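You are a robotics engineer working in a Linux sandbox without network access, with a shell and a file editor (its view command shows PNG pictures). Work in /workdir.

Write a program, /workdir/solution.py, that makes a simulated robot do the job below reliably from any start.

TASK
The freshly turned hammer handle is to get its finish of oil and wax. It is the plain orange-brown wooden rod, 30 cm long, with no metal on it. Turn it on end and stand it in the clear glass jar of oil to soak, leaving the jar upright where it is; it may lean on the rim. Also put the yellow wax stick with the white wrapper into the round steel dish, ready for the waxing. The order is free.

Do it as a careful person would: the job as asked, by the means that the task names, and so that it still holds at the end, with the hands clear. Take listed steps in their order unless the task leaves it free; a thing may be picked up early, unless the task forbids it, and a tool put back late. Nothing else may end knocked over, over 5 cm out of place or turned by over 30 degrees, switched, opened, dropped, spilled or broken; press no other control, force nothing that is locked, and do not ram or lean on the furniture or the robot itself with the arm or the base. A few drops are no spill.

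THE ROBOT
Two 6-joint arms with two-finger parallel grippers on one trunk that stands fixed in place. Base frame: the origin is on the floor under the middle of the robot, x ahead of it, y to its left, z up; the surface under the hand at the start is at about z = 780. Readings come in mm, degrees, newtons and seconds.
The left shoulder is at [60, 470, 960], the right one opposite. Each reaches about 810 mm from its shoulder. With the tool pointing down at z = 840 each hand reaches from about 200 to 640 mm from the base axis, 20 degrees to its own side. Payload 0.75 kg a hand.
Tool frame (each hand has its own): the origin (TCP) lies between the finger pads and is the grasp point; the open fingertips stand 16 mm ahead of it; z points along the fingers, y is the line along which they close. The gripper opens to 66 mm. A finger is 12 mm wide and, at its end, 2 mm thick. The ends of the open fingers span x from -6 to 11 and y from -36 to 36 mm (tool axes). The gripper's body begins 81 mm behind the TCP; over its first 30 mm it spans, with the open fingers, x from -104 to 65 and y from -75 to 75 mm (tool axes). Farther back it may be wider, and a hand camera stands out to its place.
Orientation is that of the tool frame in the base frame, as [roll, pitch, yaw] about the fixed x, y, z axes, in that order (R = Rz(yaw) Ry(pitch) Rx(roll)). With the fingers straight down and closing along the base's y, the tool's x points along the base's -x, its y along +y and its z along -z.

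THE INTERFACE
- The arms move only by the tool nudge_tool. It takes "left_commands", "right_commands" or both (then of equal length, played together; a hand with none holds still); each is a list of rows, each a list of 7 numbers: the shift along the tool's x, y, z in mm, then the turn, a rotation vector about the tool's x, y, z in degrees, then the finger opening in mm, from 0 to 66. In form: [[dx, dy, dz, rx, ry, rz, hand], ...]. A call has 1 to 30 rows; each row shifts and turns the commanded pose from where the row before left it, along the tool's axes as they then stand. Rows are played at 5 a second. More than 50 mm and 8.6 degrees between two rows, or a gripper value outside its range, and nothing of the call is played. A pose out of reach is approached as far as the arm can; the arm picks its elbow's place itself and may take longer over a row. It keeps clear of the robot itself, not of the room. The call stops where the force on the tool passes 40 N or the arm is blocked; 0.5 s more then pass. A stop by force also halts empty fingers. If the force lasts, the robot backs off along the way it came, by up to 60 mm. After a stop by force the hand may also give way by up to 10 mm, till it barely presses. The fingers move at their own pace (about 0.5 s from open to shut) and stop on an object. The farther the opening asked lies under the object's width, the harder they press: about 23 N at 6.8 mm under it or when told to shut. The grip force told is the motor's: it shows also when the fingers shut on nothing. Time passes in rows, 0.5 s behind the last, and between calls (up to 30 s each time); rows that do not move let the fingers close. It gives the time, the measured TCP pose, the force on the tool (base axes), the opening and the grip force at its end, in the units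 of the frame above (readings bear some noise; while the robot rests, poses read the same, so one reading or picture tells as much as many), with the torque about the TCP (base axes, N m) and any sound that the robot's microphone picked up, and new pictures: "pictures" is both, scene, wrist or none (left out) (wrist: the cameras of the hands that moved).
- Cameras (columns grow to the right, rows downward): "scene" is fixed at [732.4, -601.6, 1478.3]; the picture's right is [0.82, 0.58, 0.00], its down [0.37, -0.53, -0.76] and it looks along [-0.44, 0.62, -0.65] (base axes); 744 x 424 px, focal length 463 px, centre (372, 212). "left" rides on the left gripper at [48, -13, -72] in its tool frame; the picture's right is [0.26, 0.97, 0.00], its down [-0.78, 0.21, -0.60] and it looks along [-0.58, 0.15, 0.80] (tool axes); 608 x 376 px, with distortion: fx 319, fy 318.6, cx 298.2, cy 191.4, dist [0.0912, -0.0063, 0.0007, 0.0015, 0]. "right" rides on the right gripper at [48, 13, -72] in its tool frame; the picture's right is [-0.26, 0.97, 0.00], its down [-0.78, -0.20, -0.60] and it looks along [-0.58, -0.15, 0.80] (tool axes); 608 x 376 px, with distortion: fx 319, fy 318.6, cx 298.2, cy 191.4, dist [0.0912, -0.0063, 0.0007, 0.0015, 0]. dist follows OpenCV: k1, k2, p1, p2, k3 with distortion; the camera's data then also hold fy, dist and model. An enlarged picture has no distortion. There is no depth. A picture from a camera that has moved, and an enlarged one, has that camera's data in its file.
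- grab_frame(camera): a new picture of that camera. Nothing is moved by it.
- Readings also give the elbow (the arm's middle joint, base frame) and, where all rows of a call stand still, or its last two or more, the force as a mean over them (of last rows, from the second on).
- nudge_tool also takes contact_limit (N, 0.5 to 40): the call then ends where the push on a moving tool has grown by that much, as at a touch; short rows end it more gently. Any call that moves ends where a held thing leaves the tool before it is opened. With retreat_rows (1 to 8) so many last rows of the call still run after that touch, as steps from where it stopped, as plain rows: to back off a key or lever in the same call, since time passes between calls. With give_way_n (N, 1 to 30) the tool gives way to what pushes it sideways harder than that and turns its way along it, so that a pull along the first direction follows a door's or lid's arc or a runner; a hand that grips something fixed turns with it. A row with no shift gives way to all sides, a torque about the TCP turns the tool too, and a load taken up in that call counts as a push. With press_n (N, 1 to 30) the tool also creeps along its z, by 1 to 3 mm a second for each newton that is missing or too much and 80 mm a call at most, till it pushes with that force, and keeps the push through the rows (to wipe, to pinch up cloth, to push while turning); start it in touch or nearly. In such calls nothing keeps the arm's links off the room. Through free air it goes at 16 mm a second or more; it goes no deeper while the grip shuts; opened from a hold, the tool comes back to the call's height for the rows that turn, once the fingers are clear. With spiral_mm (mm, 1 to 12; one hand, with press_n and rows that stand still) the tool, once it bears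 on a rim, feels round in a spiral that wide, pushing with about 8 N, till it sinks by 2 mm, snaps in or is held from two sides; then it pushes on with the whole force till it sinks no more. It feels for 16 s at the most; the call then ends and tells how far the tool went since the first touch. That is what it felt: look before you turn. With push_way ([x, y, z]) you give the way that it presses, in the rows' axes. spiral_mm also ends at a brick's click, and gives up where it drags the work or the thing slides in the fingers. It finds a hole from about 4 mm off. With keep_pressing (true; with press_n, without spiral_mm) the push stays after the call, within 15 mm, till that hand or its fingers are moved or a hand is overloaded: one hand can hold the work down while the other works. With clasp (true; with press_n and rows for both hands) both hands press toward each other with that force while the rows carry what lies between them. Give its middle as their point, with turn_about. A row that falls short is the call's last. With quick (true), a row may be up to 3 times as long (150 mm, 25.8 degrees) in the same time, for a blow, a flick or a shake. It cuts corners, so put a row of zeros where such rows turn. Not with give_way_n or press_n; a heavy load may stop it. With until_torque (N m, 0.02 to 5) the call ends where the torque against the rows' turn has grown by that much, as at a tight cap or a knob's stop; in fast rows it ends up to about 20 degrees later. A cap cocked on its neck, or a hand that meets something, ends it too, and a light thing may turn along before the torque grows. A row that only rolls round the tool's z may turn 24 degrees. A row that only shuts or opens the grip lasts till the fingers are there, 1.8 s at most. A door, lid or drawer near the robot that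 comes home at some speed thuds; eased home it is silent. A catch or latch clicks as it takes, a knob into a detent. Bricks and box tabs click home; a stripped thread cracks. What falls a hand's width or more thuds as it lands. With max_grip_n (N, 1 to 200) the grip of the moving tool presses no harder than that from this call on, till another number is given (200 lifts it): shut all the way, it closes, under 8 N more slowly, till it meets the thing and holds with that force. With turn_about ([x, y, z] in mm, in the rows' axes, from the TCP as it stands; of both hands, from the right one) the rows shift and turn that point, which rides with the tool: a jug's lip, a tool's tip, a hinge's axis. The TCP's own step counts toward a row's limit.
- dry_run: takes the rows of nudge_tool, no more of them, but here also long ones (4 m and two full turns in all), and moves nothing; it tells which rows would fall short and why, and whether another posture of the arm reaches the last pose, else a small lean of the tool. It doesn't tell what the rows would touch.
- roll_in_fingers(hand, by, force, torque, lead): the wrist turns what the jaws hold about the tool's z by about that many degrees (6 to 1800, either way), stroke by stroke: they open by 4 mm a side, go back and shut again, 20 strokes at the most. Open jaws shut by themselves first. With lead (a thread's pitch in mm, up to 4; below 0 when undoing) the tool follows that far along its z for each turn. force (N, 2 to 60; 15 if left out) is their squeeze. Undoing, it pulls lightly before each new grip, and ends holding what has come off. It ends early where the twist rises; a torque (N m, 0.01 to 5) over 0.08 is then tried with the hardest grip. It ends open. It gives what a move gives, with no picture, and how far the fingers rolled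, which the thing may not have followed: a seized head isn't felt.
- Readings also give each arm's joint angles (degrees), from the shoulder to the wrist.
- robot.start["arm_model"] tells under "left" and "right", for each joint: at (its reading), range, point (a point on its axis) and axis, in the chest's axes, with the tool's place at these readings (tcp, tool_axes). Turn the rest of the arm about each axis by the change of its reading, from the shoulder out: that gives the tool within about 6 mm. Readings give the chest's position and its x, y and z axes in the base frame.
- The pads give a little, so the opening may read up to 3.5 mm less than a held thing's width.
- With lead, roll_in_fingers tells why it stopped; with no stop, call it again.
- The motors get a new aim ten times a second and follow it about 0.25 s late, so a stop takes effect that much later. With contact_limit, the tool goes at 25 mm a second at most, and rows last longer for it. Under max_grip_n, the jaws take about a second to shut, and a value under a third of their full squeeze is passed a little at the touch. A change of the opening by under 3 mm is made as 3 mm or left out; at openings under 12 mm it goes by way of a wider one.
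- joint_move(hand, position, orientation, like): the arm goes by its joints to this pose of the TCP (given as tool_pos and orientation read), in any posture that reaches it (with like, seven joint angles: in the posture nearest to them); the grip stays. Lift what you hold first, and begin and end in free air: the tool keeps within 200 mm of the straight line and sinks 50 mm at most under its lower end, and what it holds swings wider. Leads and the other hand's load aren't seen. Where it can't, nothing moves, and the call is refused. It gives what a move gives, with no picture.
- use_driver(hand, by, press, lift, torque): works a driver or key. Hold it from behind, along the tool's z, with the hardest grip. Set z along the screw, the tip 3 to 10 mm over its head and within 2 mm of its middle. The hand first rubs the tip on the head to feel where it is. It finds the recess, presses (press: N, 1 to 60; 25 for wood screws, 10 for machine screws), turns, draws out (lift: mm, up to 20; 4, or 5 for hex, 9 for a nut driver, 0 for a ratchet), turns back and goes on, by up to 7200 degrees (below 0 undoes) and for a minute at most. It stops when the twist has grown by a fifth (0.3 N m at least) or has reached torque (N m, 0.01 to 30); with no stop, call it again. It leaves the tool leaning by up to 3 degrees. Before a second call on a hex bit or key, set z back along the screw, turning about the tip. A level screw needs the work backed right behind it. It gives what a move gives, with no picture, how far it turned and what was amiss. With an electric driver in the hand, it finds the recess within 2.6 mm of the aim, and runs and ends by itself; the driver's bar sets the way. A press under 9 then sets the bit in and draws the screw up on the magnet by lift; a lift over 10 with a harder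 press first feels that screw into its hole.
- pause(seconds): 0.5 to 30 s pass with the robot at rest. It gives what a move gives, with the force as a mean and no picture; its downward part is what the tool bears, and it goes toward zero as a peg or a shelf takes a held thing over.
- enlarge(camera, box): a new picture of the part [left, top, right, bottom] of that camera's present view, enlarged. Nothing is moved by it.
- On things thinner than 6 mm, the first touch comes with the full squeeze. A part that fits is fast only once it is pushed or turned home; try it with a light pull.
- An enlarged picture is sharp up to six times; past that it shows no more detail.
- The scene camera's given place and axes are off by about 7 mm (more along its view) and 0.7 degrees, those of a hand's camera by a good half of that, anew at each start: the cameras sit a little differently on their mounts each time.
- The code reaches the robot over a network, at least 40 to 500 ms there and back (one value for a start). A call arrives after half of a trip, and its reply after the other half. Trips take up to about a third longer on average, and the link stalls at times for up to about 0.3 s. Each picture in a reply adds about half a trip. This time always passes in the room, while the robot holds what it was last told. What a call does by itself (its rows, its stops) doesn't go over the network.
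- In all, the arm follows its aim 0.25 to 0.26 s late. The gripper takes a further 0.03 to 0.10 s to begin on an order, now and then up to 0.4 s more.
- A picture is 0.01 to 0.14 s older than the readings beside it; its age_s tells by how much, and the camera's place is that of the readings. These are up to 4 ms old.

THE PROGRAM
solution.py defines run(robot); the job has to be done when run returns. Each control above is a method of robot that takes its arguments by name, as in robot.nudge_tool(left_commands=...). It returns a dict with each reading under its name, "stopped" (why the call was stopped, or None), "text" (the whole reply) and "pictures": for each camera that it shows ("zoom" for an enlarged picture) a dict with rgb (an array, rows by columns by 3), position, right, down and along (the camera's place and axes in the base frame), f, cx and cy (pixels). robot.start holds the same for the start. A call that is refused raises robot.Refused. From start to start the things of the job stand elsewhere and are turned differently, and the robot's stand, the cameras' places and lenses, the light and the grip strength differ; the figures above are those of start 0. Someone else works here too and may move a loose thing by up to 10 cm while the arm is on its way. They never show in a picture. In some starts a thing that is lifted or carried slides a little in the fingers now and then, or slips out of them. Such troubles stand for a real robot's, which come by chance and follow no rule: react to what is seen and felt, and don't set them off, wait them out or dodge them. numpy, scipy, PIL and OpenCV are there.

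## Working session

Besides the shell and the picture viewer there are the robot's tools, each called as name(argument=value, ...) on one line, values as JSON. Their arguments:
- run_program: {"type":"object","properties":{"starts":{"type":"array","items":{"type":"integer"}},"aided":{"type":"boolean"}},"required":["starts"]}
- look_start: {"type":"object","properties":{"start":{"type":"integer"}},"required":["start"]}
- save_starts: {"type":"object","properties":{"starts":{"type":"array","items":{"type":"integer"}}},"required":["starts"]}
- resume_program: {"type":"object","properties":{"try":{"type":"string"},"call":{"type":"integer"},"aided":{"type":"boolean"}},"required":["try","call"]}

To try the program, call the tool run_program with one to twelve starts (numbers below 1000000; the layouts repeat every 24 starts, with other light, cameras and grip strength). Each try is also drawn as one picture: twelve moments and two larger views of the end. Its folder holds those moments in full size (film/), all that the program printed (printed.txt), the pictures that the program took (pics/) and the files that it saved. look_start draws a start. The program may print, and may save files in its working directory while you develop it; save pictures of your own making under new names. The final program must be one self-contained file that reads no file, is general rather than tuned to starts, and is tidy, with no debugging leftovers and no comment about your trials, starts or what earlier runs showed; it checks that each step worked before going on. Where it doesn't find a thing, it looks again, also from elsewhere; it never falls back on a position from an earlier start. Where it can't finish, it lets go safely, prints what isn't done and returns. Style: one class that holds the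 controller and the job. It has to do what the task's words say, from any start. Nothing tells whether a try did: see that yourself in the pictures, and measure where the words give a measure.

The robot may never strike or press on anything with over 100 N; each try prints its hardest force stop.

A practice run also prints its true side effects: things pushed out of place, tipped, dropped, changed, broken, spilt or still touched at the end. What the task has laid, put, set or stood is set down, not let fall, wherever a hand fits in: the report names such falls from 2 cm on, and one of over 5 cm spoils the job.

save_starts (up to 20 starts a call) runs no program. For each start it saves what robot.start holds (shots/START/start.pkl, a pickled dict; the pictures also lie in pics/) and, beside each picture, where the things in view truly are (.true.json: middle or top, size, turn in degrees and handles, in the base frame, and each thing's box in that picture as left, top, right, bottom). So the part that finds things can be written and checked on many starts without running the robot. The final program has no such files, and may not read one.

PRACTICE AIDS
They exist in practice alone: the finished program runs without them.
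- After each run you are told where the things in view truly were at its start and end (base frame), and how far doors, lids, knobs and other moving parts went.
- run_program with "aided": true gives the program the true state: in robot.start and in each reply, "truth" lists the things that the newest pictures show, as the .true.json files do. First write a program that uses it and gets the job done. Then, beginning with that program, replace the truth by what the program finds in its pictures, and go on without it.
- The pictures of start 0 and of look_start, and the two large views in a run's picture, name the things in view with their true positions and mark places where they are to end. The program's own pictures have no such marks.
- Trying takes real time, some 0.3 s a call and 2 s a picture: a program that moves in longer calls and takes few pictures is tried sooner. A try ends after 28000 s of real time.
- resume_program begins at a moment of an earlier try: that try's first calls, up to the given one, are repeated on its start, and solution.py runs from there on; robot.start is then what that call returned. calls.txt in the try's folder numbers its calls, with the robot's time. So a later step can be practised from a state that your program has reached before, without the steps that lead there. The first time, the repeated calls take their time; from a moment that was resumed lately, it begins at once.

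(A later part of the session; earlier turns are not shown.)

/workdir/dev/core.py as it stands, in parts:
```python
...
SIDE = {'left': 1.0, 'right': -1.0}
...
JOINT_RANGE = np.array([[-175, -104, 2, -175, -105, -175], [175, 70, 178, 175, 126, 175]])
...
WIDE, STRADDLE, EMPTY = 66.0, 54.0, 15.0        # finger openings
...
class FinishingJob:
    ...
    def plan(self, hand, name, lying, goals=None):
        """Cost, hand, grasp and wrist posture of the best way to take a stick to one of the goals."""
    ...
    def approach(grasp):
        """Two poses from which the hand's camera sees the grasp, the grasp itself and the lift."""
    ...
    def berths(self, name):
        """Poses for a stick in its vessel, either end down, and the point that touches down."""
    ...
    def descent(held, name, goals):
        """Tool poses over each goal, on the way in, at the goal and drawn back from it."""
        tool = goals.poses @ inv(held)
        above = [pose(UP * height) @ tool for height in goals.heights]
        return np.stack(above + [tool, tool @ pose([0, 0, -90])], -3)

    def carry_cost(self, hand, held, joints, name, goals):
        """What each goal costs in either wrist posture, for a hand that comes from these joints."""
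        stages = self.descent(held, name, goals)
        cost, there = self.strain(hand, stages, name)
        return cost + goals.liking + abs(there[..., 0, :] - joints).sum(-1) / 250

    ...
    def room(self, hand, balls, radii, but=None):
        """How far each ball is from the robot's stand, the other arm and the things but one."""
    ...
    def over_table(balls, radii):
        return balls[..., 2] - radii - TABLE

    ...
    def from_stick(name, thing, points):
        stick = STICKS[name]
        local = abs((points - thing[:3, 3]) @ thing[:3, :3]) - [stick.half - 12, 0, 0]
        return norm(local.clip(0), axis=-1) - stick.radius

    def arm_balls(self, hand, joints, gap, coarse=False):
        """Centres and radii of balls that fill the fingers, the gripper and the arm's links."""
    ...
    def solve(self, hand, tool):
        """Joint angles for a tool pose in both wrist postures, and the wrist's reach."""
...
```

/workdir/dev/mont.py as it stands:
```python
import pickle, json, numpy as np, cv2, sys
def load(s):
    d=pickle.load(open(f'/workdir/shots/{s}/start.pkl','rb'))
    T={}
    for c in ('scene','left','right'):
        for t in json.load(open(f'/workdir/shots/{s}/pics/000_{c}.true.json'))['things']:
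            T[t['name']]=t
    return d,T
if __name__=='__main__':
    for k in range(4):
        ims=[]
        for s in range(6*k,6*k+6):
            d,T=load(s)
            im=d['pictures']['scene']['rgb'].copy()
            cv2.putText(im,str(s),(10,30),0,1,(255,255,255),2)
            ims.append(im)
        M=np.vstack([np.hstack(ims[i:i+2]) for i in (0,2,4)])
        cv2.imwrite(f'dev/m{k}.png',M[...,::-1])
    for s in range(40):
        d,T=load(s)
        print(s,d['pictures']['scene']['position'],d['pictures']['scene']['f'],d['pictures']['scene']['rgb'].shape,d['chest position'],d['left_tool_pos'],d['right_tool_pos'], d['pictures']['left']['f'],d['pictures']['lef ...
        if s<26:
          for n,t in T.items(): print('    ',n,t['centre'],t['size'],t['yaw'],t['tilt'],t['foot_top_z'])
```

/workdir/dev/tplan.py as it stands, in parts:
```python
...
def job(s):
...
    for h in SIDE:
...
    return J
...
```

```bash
        for key, found in poses.items():
            if key in SIDE:
                arm = self.arms[key]
                arm.shift = found[:3, 3] - arm.reading[:3, 3]
                arm.twist = arm.reading[:3, :3].T @ found[:3, :3]
            else:
                self.things[key] = found
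        if carried in poses:
            self.load.held = inv(self.tool(self.load.hand)) @ poses[carried]
        return set(names) <= set(poses)

    # ---------------------------------------------------------------------------------- pictures

    @staticmethod
    def optics(picture):
        axes = Rotation.from_matrix(np.c_[picture['right'], picture['down'], picture['along']])
        return SimpleNamespace(pose=pose(picture['position'], axes.as_matrix()), f=float(picture['f']),
                               centre=np.float32([picture['cx'], picture['cy']]) - 0.5)

    @staticmethod
    def hues(rgb):
        """Red over green, green over blue, and brightness, all as logarithms."""
        red, green, blue = np.moveaxis(np.log(rgb.astype(np.float32) + 6), -1, 0)
        return red - green, green - blue, green

    def wood_hue(self, rgb):
        red, yellow, light = self.hues(rgb)
        wood = (red > 0.1) & (yellow > 0.3) & (light > 4.4) & (rgb[..., 0] < 250)
        return (np.median(red[wood]), np.median(yellow[wood])) if wood.any() else (0.3, 0.6)

    def view(self, camera, things=None):
        """A new picture, enlarged round the given things, with its features and what hides it."""
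        size, lens = np.array(self.size[camera]), self.lens[camera]
        if camera in SIDE:
            lens.pose = self.tool(camera) @ self.arms[camera].mount
        low, high, depth = 0 * size, size, np.inf
        if things:
            pixels, depths = self.project(lens, np.vstack(
                [place(thing, part) for name, thing in things.items() for _, part in SHAPES[name]]))
            depth = depths.mean()
            half = np.maximum(np.ptp(pixels, axis=0) / 2 + 60 * lens.f / max(depth, 60), size / 12)
            half = np.minimum(half, size / 2)
            middle = np.clip((pixels.min(0) + pixels.max(0)) / 2, half, size - half)
            low, high = middle - half, middle + half
        box = [int(edge) for edge in (*low, *high)]
        picture = self.robot.enlarge(camera=camera, box=box)['pictures']['zoom']
        view = self.optics(picture)
        view.camera, view.rgb = camera, picture['rgb']
        if camera in SIDE:
            view.pose = lens.pose
        self.add_features(view)
        self.mask_arms(view, depth)
        return view

    def add_features(self, view):
        """Maps of how each pixel differs from the bench's wood, whatever the light."""
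        red, yellow, light = self.hues(view.rgb)
        red, yellow = red - self.wood[view.camera][0], yellow - self.wood[view.camera][1]
        wood = (abs(red) < 0.08) & (abs(yellow) < 0.17)
        if wood.mean() > 0.05:
            red, yellow, light = (hue - np.median(hue[wood]) for hue in (red, yellow, light))
        else:
            light = light - np.percentile(light, 75)
        view.maps = np.dstack([ramp(red, 0.04, 0.18) * ramp(light, -1.8, -1.3),
                               ramp(red + 0.3 * yellow, -0.02, 0.13) * ramp(light, -1.5, -1.1),
                               ramp(-red - yellow, 0.2, 0.48) * ramp(light, -1.1, -0.5),
                               ramp(-red - yellow, 0.2, 0.5),
                               -4 * light,
                               ramp(-light, 0.3, 1.0)]).astype(np.float32)
        view.bare = np.float32((abs(red) < 0.08) & (abs(yellow) < 0.17) & (light > -0.8))

    def mask_arms(self, view, depth):
        """Mark the pixels that the robot's own parts cover, as far as they lie before a depth."""
        view.clear = np.ones(view.rgb.shape[:2], np.uint8)
        for hand, arm in self.arms.items():
            if hand == view.camera:
                for _, finger in self.finger_shape(arm.gap, 66, 0.3):
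                    hull = cv2.convexHull(np.int32(self.project(view, place(self.tool(hand), finger))[0]))
                    cv2.fillConvexPoly(view.clear, hull, 0)
                    cv2.polylines(view.clear, [hull], True, 0, int(view.f / 40))
                continue
            balls, radii = self.arm_balls(hand, arm.joints, arm.gap)
            for pixel, distance, radius in zip(*self.project(view, balls), radii):
                if radius < distance < depth + 10:
                    cv2.circle(view.clear, np.int32(pixel), int((radius + 3) * view.f / distance), 0, -1)

    @staticmethod
    def finger_shape(gap, length, flare):
        tip = np.array([[x, gap / 2 + y, 16] for x in (-2.1, 7.4) for y in (0, 1.6)])
        root = tip + length * np.array([[x, y, -1] for x in (-0.18, 0.33) for y in (0, flare)])
        return [(BLACK, np.vstack([tip, root]) * [1, side, 1]) for side in (1, -1)]

    @staticmethod
    def project(view, points):
        local = (points - view.pose[:3, 3].astype(points.dtype)) @ view.pose[:3, :3].astype(points.dtype)
        depth = np.maximum(local[..., 2], 1.0)
        return local[..., :2] * (view.f / depth)[..., None] + view.centre, depth

    @staticmethod
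    def sample(maps, pixels, features, outside):
        height, width = maps.shape[:2]
        column, row = np.moveaxis(np.int32(np.floor(pixels + 0.5)), -1, 0)
        inside = (column >= 0) & (column < width) & (row >= 0) & (row < height)
        return np.where(inside, maps[row * inside, column * inside, features], outside)

    def outline(self, view, shape, thing, step):
        """Points along a shape's outline in a picture, their outward normals and their features."""
        eye, parts = (inv(thing) @ view.pose)[:3, 3], []
        for feature, cloud in shape:
            pixels, depth = self.project(view, place(thing, cloud))
            if depth.min() > 12:
                hull = cv2.convexHull(np.float32(pixels), returnPoints=False)[:, 0]
                edges = np.roll(pixels[hull], -1, 0) - pixels[hull]
                parts.append(SimpleNamespace(feature=feature, ring=cloud[hull], pixels=pixels[hull],
                                             normals=unit(edges[:, ::-1] * [1, -1] + 1e-9),
                                             distance=norm(cloud.mean(0) - eye)))
        opaque = shape[-1][0] != DARKER      # a vessel's inner outline shows within its outer one
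        points, normals, features = [np.zeros((0, 3))], [np.zeros((0, 2))], [np.zeros(0, int)]
        for part in parts:
            sides = np.roll(part.ring, -1, 0) - part.ring
            lengths = norm(sides, axis=1)
            ends = np.cumsum(lengths)
            stations = np.arange(step / 2, ends[-1], step)
            side = np.searchsorted(ends, stations)
            line = part.ring[side] + sides[side] * (1 - (ends[side] - stations) / lengths[side])[:, None]
            pixels, depth = self.project(view, place(thing, line))
            beyond = pixels + part.normals[side] * (view.f / depth)[:, None]
            shown = np.ones(len(line), bool)
            for other in parts:
                if opaque and other is not part and (other.feature == part.feature or other.distance < part.distance):
                    shown &= ((beyond[:, None] - other.pixels) * other.normals).sum(-1).max(1) > 0
            points.append(line[shown])
            normals.append(part.normals[side][shown])
            features.append(np.full(shown.sum(), part.feature))
        return np.vstack(points), np.vstack(normals), np.concatenate(features)

    def search(self, view, shape, guesses, shifts, step, count=1):
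        """Of all guesses with all shifts, those whose outline has the most contrast across it."""
        scale = view.f / max(self.project(view, guesses[0][:3, 3])[1], 60)
        maps = cv2.GaussianBlur(view.maps, (0, 0), max(0.4, 0.35 * step * scale))
        maps[view.clear == 0] = np.nan
        scores = np.zeros((len(guesses), len(shifts)))
        for guess, score in zip(guesses, scores):
            points, normals, features = self.outline(view, shape, guess, 6.0)
            if len(points) >= 8:
                pixels, depth = self.project(view, np.float32(place(guess, points)) + np.float32(shifts)[:, None])
                across = np.float32(normals) * (0.9 * step * view.f / np.maximum(depth, 30))[..., None]
                contrast = np.clip(self.sample(maps, pixels - across, features, np.nan)
                                   - self.sample(maps, pixels + across, features, np.nan), -0.4, 1)
                score[:] = np.nansum(contrast, 1) / np.maximum(np.isfinite(contrast).sum(1), 0.6 * len(points))
        found = []
        for _ in range(count):
            guess, shift = np.unravel_index(scores.argmax(), scores.shape)
            found.append(moved(guesses[guess], shifts[shift]))
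            scores[:, norm(shifts - shifts[shift], axis=1) < 40] = -1
        return found

    def match(self, view, shape, thing, reach):
        """Pair outline points with the edges within reach, and tell what share has one right there."""
        points, normals, features = self.outline(view, shape, thing, 3.0)
        pixels, depth = self.project(view, place(thing, points))
        fit = SimpleNamespace(view=view, pose=thing, points=points[:0], score=0.0, seen=0.0)
        if len(points) < 8:
            return fit
        scale = view.f / np.maximum(depth, 30)
        width, span = max(1.2, 0.5 * np.median(scale)), max(1.5, reach * np.median(scale))
        offsets = np.arange(-span, span + 0.01, 0.5)

        def across(image, shift):
            at = np.float32(pixels[:, None] + normals[:, None] * (offsets + shift)[:, None])
            return cv2.remap(image, at[..., 0], at[..., 1], cv2.INTER_LINEAR)

        clear = (across(view.clear, -width) & across(view.clear, width)).all(1) & (depth > 20)
        steps = np.zeros((len(points), len(offsets)), np.float32)
        for feature in set(features):
            image = np.ascontiguousarray(view.maps[..., feature])
            contrast = sum(across(image, -k * width) - across(image, k * width) for k in (0.5, 1, 1.5)) / 3
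            steps[features == feature] = contrast[features == feature]
        peaks = np.zeros_like(steps)
        peaks[:, 1:-1] = steps[:, 1:-1] * ((steps[:, 1:-1] >= steps[:, :-2]) & (steps[:, 1:-1] > steps[:, 2:]))
        best = (np.tanh(peaks) * (1 - 0.5 * (offsets / span) ** 2)).argmax(1)
        strength = ramp(peaks[np.arange(len(points)), best], 0.12, 0.45) * clear
        found = np.flatnonzero(strength)
        before, peak, after = (steps[found, best[found] + k] for k in (-1, 0, 1))
        gaps = offsets[best[found]] + 0.25 * (before - after) / (before - 2 * peak + after - 1e-9)
        fit.points, fit.normals, fit.weights = points[found], normals[found], strength[found]
        fit.pixels = pixels[found] + fit.normals * gaps[:, None]
        fit.seen = clear.mean()
        fit.score = fit.weights[abs(gaps) < np.maximum(scale[found], 0.9)].sum() / max(clear.sum(), 0.4 * len(points))
        return fit

    def refine(self, view, shape, guess, play, reach=5.0):
        """Draw a shape's outline onto the edges in one picture."""
        poses = {'thing': guess}
        for reach in (reach, 0.7 * reach, 3, 2, 1.5):
            self.adjust([('thing', self.match(view, shape, poses['thing'], reach))], poses,
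                        {'thing': (guess, play)}, max(0.6, reach / 3))
        return self.match(view, shape, poses['thing'], 1.5)

    def adjust(self, sightings, poses, priors, noise):
        """Robust least squares: move things and hands until outlines lie on their matched edges."""
        slots = {key: slice(6 * k, 6 * k + 6) for k, key in enumerate(priors)}

        def follow_hands():
            for _, fit in sightings:
                if fit.view.camera in priors:
                    fit.view.pose = poses[fit.view.camera] @ self.arms[fit.view.camera].mount

        for _ in range(3):
            follow_hands()
            firmness = np.concatenate([np.r_[play[:3], np.radians(play[3:])] ** -2.0 for _, play in priors.values()])
            normal = np.diag(firmness)
            pull = firmness * np.concatenate([np.r_[offset(poses[key], priors[key][0])] for key in priors])
            for name, fit in sightings:
                if not len(fit.points):
                    continue
                view, points = fit.view, place(poses[name], fit.points)
                pixels, depth = self.project(view, points)
                errors = ((fit.pixels - pixels) * fit.normals).sum(1) * depth / view.f
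                ways = np.c_[fit.normals, ((view.centre - pixels) * fit.normals).sum(1) / view.f] @ view.pose[:3, :3].T
                spread = np.maximum(noise, 0.6 * depth / view.f)
                weights = fit.weights / (spread ** 2 + errors ** 2) * min(1, 30 / len(errors))
                slopes = np.zeros((len(errors), len(pull)))
                for key, sign in ((name, 1), (view.camera, -1)):
                    if key in priors:
                        slopes[:, slots[key]] = sign * np.c_[ways, np.cross(points - poses[key][:3, 3], ways)]
                normal += slopes.T @ (slopes * weights[:, None])
                pull += slopes.T @ (weights * errors)
            change = np.linalg.solve(normal, pull)
            for key, slot in slots.items():
                poses[key] = moved(poses[key], *change[slot].reshape(2, 3))
        follow_hands()


def run(robot):
    FinishingJob(robot).run()
E
cat > tplan.py <<'E'
import sys,time,numpy as np
from mont import load
from core import *
np.set_printoptions(precision=0,suppress=True,linewidth=200)
NAMES={'handle':'hammer handle','wax':'wax stick','jar':'jar of finishing oil','dish':'steel oil dish'}
def truepose(T,n):
    t=T[NAMES[n]]; return pose([t['centre'][0],t['centre'][1],TABLE+(STICKS[n].rest if n in STICKS else 0)],turn('Z',t['yaw'] if n=='wax' else 90))
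def job(s):
    d,T=load(s); J=FinishingJob(SimpleNamespace(start=d,Refused=KeyError))
    for n in NAMES: J.things[n]=truepose(T,n)
    for h in SIDE:
        J.arms[h].joints=J.solve(h,pose([250,380*SIDE[h],1100],turn('ZY',-25*SIDE[h],180)))[0][0]
    return J
def describe(g):
    a=Rotation.from_matrix(g[:3,:3]); z=g[:3,2]
    return f'at {g[0,3]:4.0f} tilt {np.degrees(np.arcsin(z[0])):3.0f} lean {np.degrees(np.arctan2(z[1],-z[2])):3.0f} x{np.sign(g[0,0]):2.0f}'
if __name__=='__main__':
  for s in range(24):
    J=job(s); o=f'{s:2d}'; t=time.time()
    for n in STICKS:
        P=[J.plan(h,n,J.things[n],J.berths(n)) for h in SIDE]; c,h,g,f=min(P,key=lambda p:p[0])
        B=J.berths(n); q=J.solve(h,J.things[n]@g)[0][f]; cc=J.carry_cost(h,inv(g),q,n,B); ff,i=np.unravel_index(cc.argmin(),cc.shape); Tt=B.poses[i]@inv(g)
        o+=f' | {n[0]} {min(c,99):4.1f} {h[0]} {describe(g)} f{f}{ff} end{np.sign(B.feet[i,0]):2.0f} down {np.degrees(np.arcsin(-Tt[2,2])):3.0f}'
    print(o,f'{time.time()-t:.1f}s')
E
python3 tplan.py
```

```text
 0 | w 11.1 r at  -20 tilt  20 lean -12 x-1 f00 end 1 down  25 | h  2.7 r at  -15 tilt -10 lean   0 x 1 f01 end 1 down -10 2.2s
 1 | w  7.5 r at   10 tilt  10 lean   0 x-1 f00 end-1 down  56 | h  0.8 r at  -15 tilt   0 lean   0 x-1 f00 end 1 down   0 2.1s
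 2 | w  7.4 r at   20 tilt  20 lean  12 x-1 f00 end-1 down  63 | h  0.8 r at  -15 tilt   0 lean   0 x-1 f00 end 1 down   0 2.1s
 3 | w 10.6 r at  -20 tilt  20 lean -12 x-1 f00 end 1 down  25 | h  4.2 r at  -15 tilt -10 lean   0 x 1 f01 end 1 down -10 2.1s
 4 | w  2.3 r at    0 tilt  20 lean   0 x-1 f00 end 1 down  26 | h  5.3 r at  -30 tilt -10 lean   0 x 1 f01 end 1 down -10 2.1s
 5 | w 99.0 l at    0 tilt  40 lean  12 x-1 f00 end 1 down   6 | h  2.0 r at  -15 tilt -10 lean   0 x 1 f01 end 1 down -10 2.1s
 6 | w  8.1 l at  -20 tilt  40 lean  12 x-1 f00 end 1 down   6 | h  9.4 l at   15 tilt -40 lean -12 x 1 f00 end-1 down  39 2.1s
 7 | w  8.9 r at    0 tilt -10 lean  12 x-1 f00 end 1 down  54 | h  0.8 r at  -15 tilt   0 lean   0 x-1 f00 end 1 down   0 2.1s
 8 | w  8.4 r at   20 tilt  20 lean  12 x-1 f00 end-1 down  63 | h  3.5 r at  -15 tilt -10 lean   0 x 1 f01 end 1 down -10 2.1s
 9 | w  6.0 r at   20 tilt -30 lean -12 x 1 f00 end-1 down  72 | h 50.9 l at   30 tilt -40 lean -12 x 1 f00 end-1 down  39 2.1s
10 | w 15.0 r at   20 tilt  30 lean -12 x-1 f01 end-1 down  72 | h 11.3 l at   30 tilt -40 lean -12 x 1 f00 end-1 down  39 2.2s
11 | w  3.4 r at   10 tilt  10 lean   0 x-1 f00 end-1 down  56 | h  2.3 r at  -15 tilt -10 lean   0 x 1 f01 end 1 down -10 2.3s
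12 | w 72.0 r at   20 tilt  40 lean  12 x-1 f01 end-1 down  77 | h  0.7 r at  -15 tilt   0 lean   0 x-1 f00 end 1 down   0 2.3s
13 | w  8.7 r at   20 tilt  30 lean   0 x-1 f01 end-1 down  76 | h  1.6 r at  -15 tilt   0 lean   0 x-1 f00 end 1 down   0 2.3s
14 | w  4.6 l at  -20 tilt  30 lean   0 x-1 f00 end 1 down  16 | h  1.5 r at  -15 tilt   0 lean   0 x-1 f00 end 1 down   0 2.4s
15 | w  2.3 l at  -10 tilt  30 lean   0 x 1 f00 end 1 down  86 | h  5.7 l at   15 tilt -30 lean -12 x 1 f00 end-1 down  29 2.4s
16 | w  1.9 r at    0 tilt  10 lean   0 x 1 f00 end-1 down  46 | h  5.5 r at  -30 tilt -10 lean   0 x 1 f01 end 1 down -10 2.3s
17 | w  8.8 r at  -10 tilt -10 lean -12 x-1 f00 end 1 down  54 | h  7.2 r at  -30 tilt -10 lean   0 x 1 f01 end 1 down -10 2.3s
18 | w 99.0 r at  -10 tilt  30 lean -12 x-1 f01 end-1 down  72 | h  4.8 r at  -15 tilt -10 lean   0 x 1 f01 end 1 down -10 2.3s
19 | w 18.3 l at  -20 tilt  40 lean  12 x-1 f00 end 1 down   6 | h  2.3 r at  -15 tilt -10 lean   0 x 1 f01 end 1 down -10 2.3s
20 | w 37.2 r at   10 tilt  30 lean -12 x-1 f00 end-1 down  77 | h  5.7 l at   15 tilt -30 lean -12 x 1 f00 end-1 down  29 2.1s
21 | w 11.6 r at  -20 tilt -30 lean   0 x 1 f00 end 1 down  16 | h  2.1 r at  -15 tilt -10 lean   0 x 1 f01 end 1 down -10 2.4s
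22 | w  1.9 r at    0 tilt -10 lean   0 x-1 f00 end 1 down  66 | h  0.9 r at  -15 tilt   0 lean   0 x 1 f00 end 1 down   0 2.4s
23 | w  4.7 r at   20 tilt  10 lean  12 x-1 f00 end-1 down  54 | h  1.7 r at  -15 tilt -10 lean   0 x 1 f01 end 1 down -10 2.4s
```

```bash
cd /workdir/dev && cat > tplan2.py <<'E'
from tplan import *
def parts(J,h,tools,f,n,lying=None):
    q,reach=J.solve(h,tools); q=q[f]; balls=J.arm_balls(h,q,STRADDLE); room=J.room(h,*balls,n); tb=J.over_table(*balls)[...,10:]-10
    o=f'd{reach.max():.0f} m{np.minimum(q-JOINT_RANGE[0],JOINT_RANGE[1]-q).min():.0f} q6 {abs(q[:,4]).min():.0f} room {room.min():.0f}#{room.min(0).argmin()} tab {tb.min():.0f}'
    if lying is not None: o+=f' self {(J.from_stick(n,lying,balls[0])-balls[1])[:,10:].min():.0f}'
    return o
for s in range(24):
    J=job(s)
    for n in sys.argv[1:]:
        P=[J.plan(h,n,J.things[n],J.berths(n)) for h in SIDE]; c,h,g,f=min(P,key=lambda p:p[0])
        B=J.berths(n); q=J.solve(h,J.things[n]@g)[0][f]; cc=J.carry_cost(h,inv(g),q,n,B); ff,i=np.unravel_index(cc.argmin(),cc.shape); Tt=B.poses[i]@g
        print(f'{s:2d} {min(c,99):4.1f} {h[0]} {describe(g)} f{f}{ff} end{np.sign(B.feet[i,0]):2.0f} down {np.degrees(np.arcsin(-Tt[2,2])):3.0f} |',parts(J,h,J.things[n]@J.approach(g),f,n,J.things[n]),'|',parts(J,h,J.descent(inv(g),n,B)[i],ff,n))
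E
python3 tplan2.py wax;python3 tplan2.py handle
```

```text
 0 11.1 r at  -20 tilt  20 lean -12 x-1 f00 end 1 down  64 | d578 m12 q6 51 room 60#22 tab 56 self 65 | d582 m18 q6 52 room 18#0 tab 93
 1  7.5 r at   10 tilt  10 lean   0 x-1 f00 end-1 down  36 | d510 m29 q6 54 room 52#20 tab 66 self 54 | d574 m11 q6 19 room 15#3 tab 40
 2  7.4 r at   20 tilt  20 lean  12 x-1 f00 end-1 down  25 | d560 m17 q6 49 room 75#19 tab 56 self 48 | d542 m15 q6 22 room 13#8 tab 31
 3 10.6 r at  -20 tilt  20 lean -12 x-1 f00 end 1 down  64 | d580 m12 q6 53 room 43#22 tab 56 self 65 | d577 m20 q6 50 room 18#0 tab 93
 4  2.3 r at    0 tilt  20 lean   0 x-1 f00 end 1 down  66 | d523 m26 q6 42 room 48#21 tab 54 self 51 | d532 m28 q6 45 room 17#1 tab 78
 5 99.0 l at    0 tilt  40 lean  12 x-1 f00 end 1 down  80 | d600 m-1 q6 33 room -8#21 tab 25 self 42 | d478 m41 q6 56 room 14#6 tab 110
 6  8.1 l at  -20 tilt  40 lean  12 x-1 f00 end 1 down  80 | d553 m16 q6 36 room 11#20 tab 25 self 57 | d476 m43 q6 67 room 18#5 tab 120
 7  8.9 r at    0 tilt -10 lean  12 x-1 f00 end 1 down  35 | d528 m22 q6 50 room 28#21 tab 71 self 69 | d563 m13 q6 18 room 12#7 tab 11
 8  8.4 r at   20 tilt  20 lean  12 x-1 f00 end-1 down  25 | d575 m12 q6 56 room 77#37 tab 56 self 48 | d532 m17 q6 31 room 13#8 tab 31
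 9  6.0 r at   20 tilt -30 lean -12 x 1 f00 end-1 down  73 | d560 m15 q6 42 room 27#20 tab 41 self 61 | d557 m26 q6 57 room 18#5 tab 113
10 15.0 r at   20 tilt  30 lean -12 x-1 f01 end-1 down  15 | d566 m14 q6 36 room 77#37 tab 41 self 38 | d555 m9 q6 23 room 6#3 tab 14
11  3.4 r at   10 tilt  10 lean   0 x-1 f00 end-1 down  36 | d546 m22 q6 59 room 50#21 tab 66 self 54 | d557 m15 q6 33 room 15#3 tab 40
12 72.0 r at   20 tilt  40 lean  12 x-1 f01 end-1 down   5 | d573 m10 q6 24 room 47#19 tab 25 self 28 | d568 m3 q6 20 room -1#8 tab -2
13  8.7 r at   20 tilt  30 lean   0 x-1 f01 end-1 down  16 | d570 m14 q6 40 room 33#22 tab 39 self 33 | d541 m12 q6 33 room 9#8 tab 13
14  4.6 l at  -20 tilt  30 lean   0 x-1 f00 end 1 down  76 | d562 m16 q6 37 room 17#14 tab 39 self 56 | d544 m33 q6 75 room 18#5 tab 111
15  2.3 l at  -10 tilt  30 lean   0 x 1 f00 end 1 down  86 | d540 m20 q6 40 room 29#3 tab 28 self 53 | d432 m46 q6 54 room 14#1 tab 106
16  1.9 r at    0 tilt  10 lean   0 x 1 f00 end-1 down  46 | d541 m23 q6 57 room 57#22 tab 69 self 63 | d535 m22 q6 47 room 14#0 tab 27
17  8.8 r at  -10 tilt -10 lean -12 x-1 f00 end 1 down  35 | d548 m20 q6 53 room 56#22 tab 71 self 69 | d576 m10 q6 22 room 17#0 tab 18
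18 99.0 r at  -10 tilt  30 lean -12 x-1 f01 end-1 down  15 | d514 m26 q6 37 room 21#21 tab 41 self 55 | d593 m-4 q6 5 room -9#2 tab -7
19 18.3 l at  -20 tilt  40 lean  12 x-1 f00 end 1 down  80 | d556 m16 q6 47 room 3#3 tab 25 self 57 | d466 m44 q6 66 room 18#5 tab 120
20 37.2 r at   10 tilt  30 lean -12 x-1 f00 end-1 down  25 | d584 m8 q6 38 room 75#19 tab 41 self 43 | d563 m9 q6 33 room 0#3 tab 19
21 11.6 r at  -20 tilt -30 lean   0 x 1 f00 end 1 down  16 | d576 m12 q6 41 room 23#5 tab 39 self 33 | d554 m9 q6 29 room 9#8 tab 13
22  1.9 r at    0 tilt -10 lean   0 x-1 f00 end 1 down  46 | d544 m23 q6 57 room 53#22 tab 69 self 63 | d529 m23 q6 47 room 14#5 tab 27
23  4.7 r at   20 tilt  10 lean  12 x-1 f00 end-1 down  35 | d548 m20 q6 55 room 52#14 tab 68 self 58 | d551 m18 q6 29 room 18#5 tab 47
 0  2.7 r at  -15 tilt -10 lean   0 x 1 f01 end 1 down -10 | d459 m40 q6 56 room 77#37 tab 66 self 45 | d552 m12 q6 29 room 25#20 tab 62
 1  0.8 r at  -15 tilt   0 lean   0 x-1 f00 end 1 down   0 | d418 m44 q6 47 room 52#6 tab 76 self 55 | d507 m26 q6 40 room 42#22 tab 47
 2  0.8 r at  -15 tilt   0 lean   0 x-1 f00 end 1 down   0 | d419 m44 q6 48 room 77#37 tab 76 self 55 | d515 m24 q6 50 room 42#22 tab 47
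 3  4.2 r at  -15 tilt -10 lean   0 x 1 f01 end 1 down -10 | d493 m36 q6 61 room 77#37 tab 66 self 45 | d560 m10 q6 24 room 25#21 tab 62
 4  5.3 r at  -30 tilt -10 lean   0 x 1 f01 end 1 down -10 | d483 m37 q6 60 room 61#3 tab 66 self 45 | d567 m11 q6 21 room 26#20 tab 77
 5  2.0 r at  -15 tilt -10 lean   0 x 1 f01 end 1 down -10 | d493 m36 q6 61 room 77#37 tab 66 self 45 | d544 m14 q6 31 room 25#20 tab 62
 6  9.4 l at   15 tilt -40 lean -12 x 1 f00 end-1 down  40 | d567 m11 q6 31 room 62#21 tab 25 self 8 | d530 m42 q6 45 room 50#0 tab 120
 7  0.8 r at  -15 tilt   0 lean   0 x-1 f00 end 1 down   0 | d418 m44 q6 48 room 77#37 tab 76 self 55 | d519 m24 q6 41 room 42#22 tab 47
 8  3.5 r at  -15 tilt -10 lean   0 x 1 f01 end 1 down -10 | d459 m40 q6 56 room 77#37 tab 66 self 45 | d555 m11 q6 25 room 25#20 tab 62
 9 50.9 l at   30 tilt -40 lean -12 x 1 f00 end-1 down  40 | d595 m2 q6 32 room 51#15 tab 25 self 8 | d565 m26 q6 31 room 65#0 tab 120
10 11.3 l at   30 tilt -40 lean -12 x 1 f00 end-1 down  40 | d567 m11 q6 26 room 77#37 tab 25 self 8 | d546 m38 q6 74 room 65#0 tab 120
11  2.3 r at  -15 tilt -10 lean   0 x 1 f01 end 1 down -10 | d493 m36 q6 61 room 46#3 tab 66 self 45 | d545 m13 q6 27 room 25#20 tab 62
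12  0.7 r at  -15 tilt   0 lean   0 x-1 f00 end 1 down   0 | d449 m39 q6 51 room 77#37 tab 76 self 55 | d515 m24 q6 47 room 42#22 tab 47
13  1.6 r at  -15 tilt   0 lean   0 x-1 f00 end 1 down   0 | d393 m47 q6 44 room 77#37 tab 76 self 55 | d558 m16 q6 33 room 42#22 tab 47
14  1.5 r at  -15 tilt   0 lean   0 x-1 f00 end 1 down   0 | d449 m39 q6 51 room 77#37 tab 76 self 55 | d553 m17 q6 29 room 42#22 tab 47
15  5.7 l at   15 tilt -30 lean -12 x 1 f00 end-1 down  30 | d559 m15 q6 35 room 68#3 tab 41 self 24 | d521 m39 q6 69 room 52#0 tab 112
16  5.5 r at  -30 tilt -10 lean   0 x 1 f01 end 1 down -10 | d450 m41 q6 55 room 70#3 tab 66 self 45 | d570 m10 q6 22 room 26#21 tab 77
17  7.2 r at  -30 tilt -10 lean   0 x 1 f01 end 1 down -10 | d482 m37 q6 60 room 77#37 tab 66 self 45 | d574 m9 q6 19 room 26#20 tab 77
18  4.8 r at  -15 tilt -10 lean   0 x 1 f01 end 1 down -10 | d529 m30 q6 67 room 39#3 tab 66 self 45 | d563 m10 q6 23 room 25#20 tab 62
19  2.3 r at  -15 tilt -10 lean   0 x 1 f01 end 1 down -10 | d529 m30 q6 67 room 77#37 tab 66 self 45 | d548 m13 q6 29 room 25#20 tab 62
20  5.7 l at   15 tilt -30 lean -12 x 1 f00 end-1 down  30 | d559 m15 q6 35 room 77#37 tab 41 self 24 | d529 m38 q6 41 room 52#5 tab 112
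21  2.1 r at  -15 tilt -10 lean   0 x 1 f01 end 1 down -10 | d493 m36 q6 61 room 77#37 tab 66 self 45 | d544 m14 q6 28 room 25#20 tab 62
22  0.9 r at  -15 tilt   0 lean   0 x 1 f00 end 1 down   0 | d429 m44 q6 47 room 73#3 tab 76 self 55 | d542 m19 q6 33 room 35#20 tab 91
23  1.7 r at  -15 tilt -10 lean   0 x 1 f01 end 1 down -10 | d459 m40 q6 56 room 77#37 tab 66 self 45 | d536 m15 q6 29 room 25#20 tab 62
```

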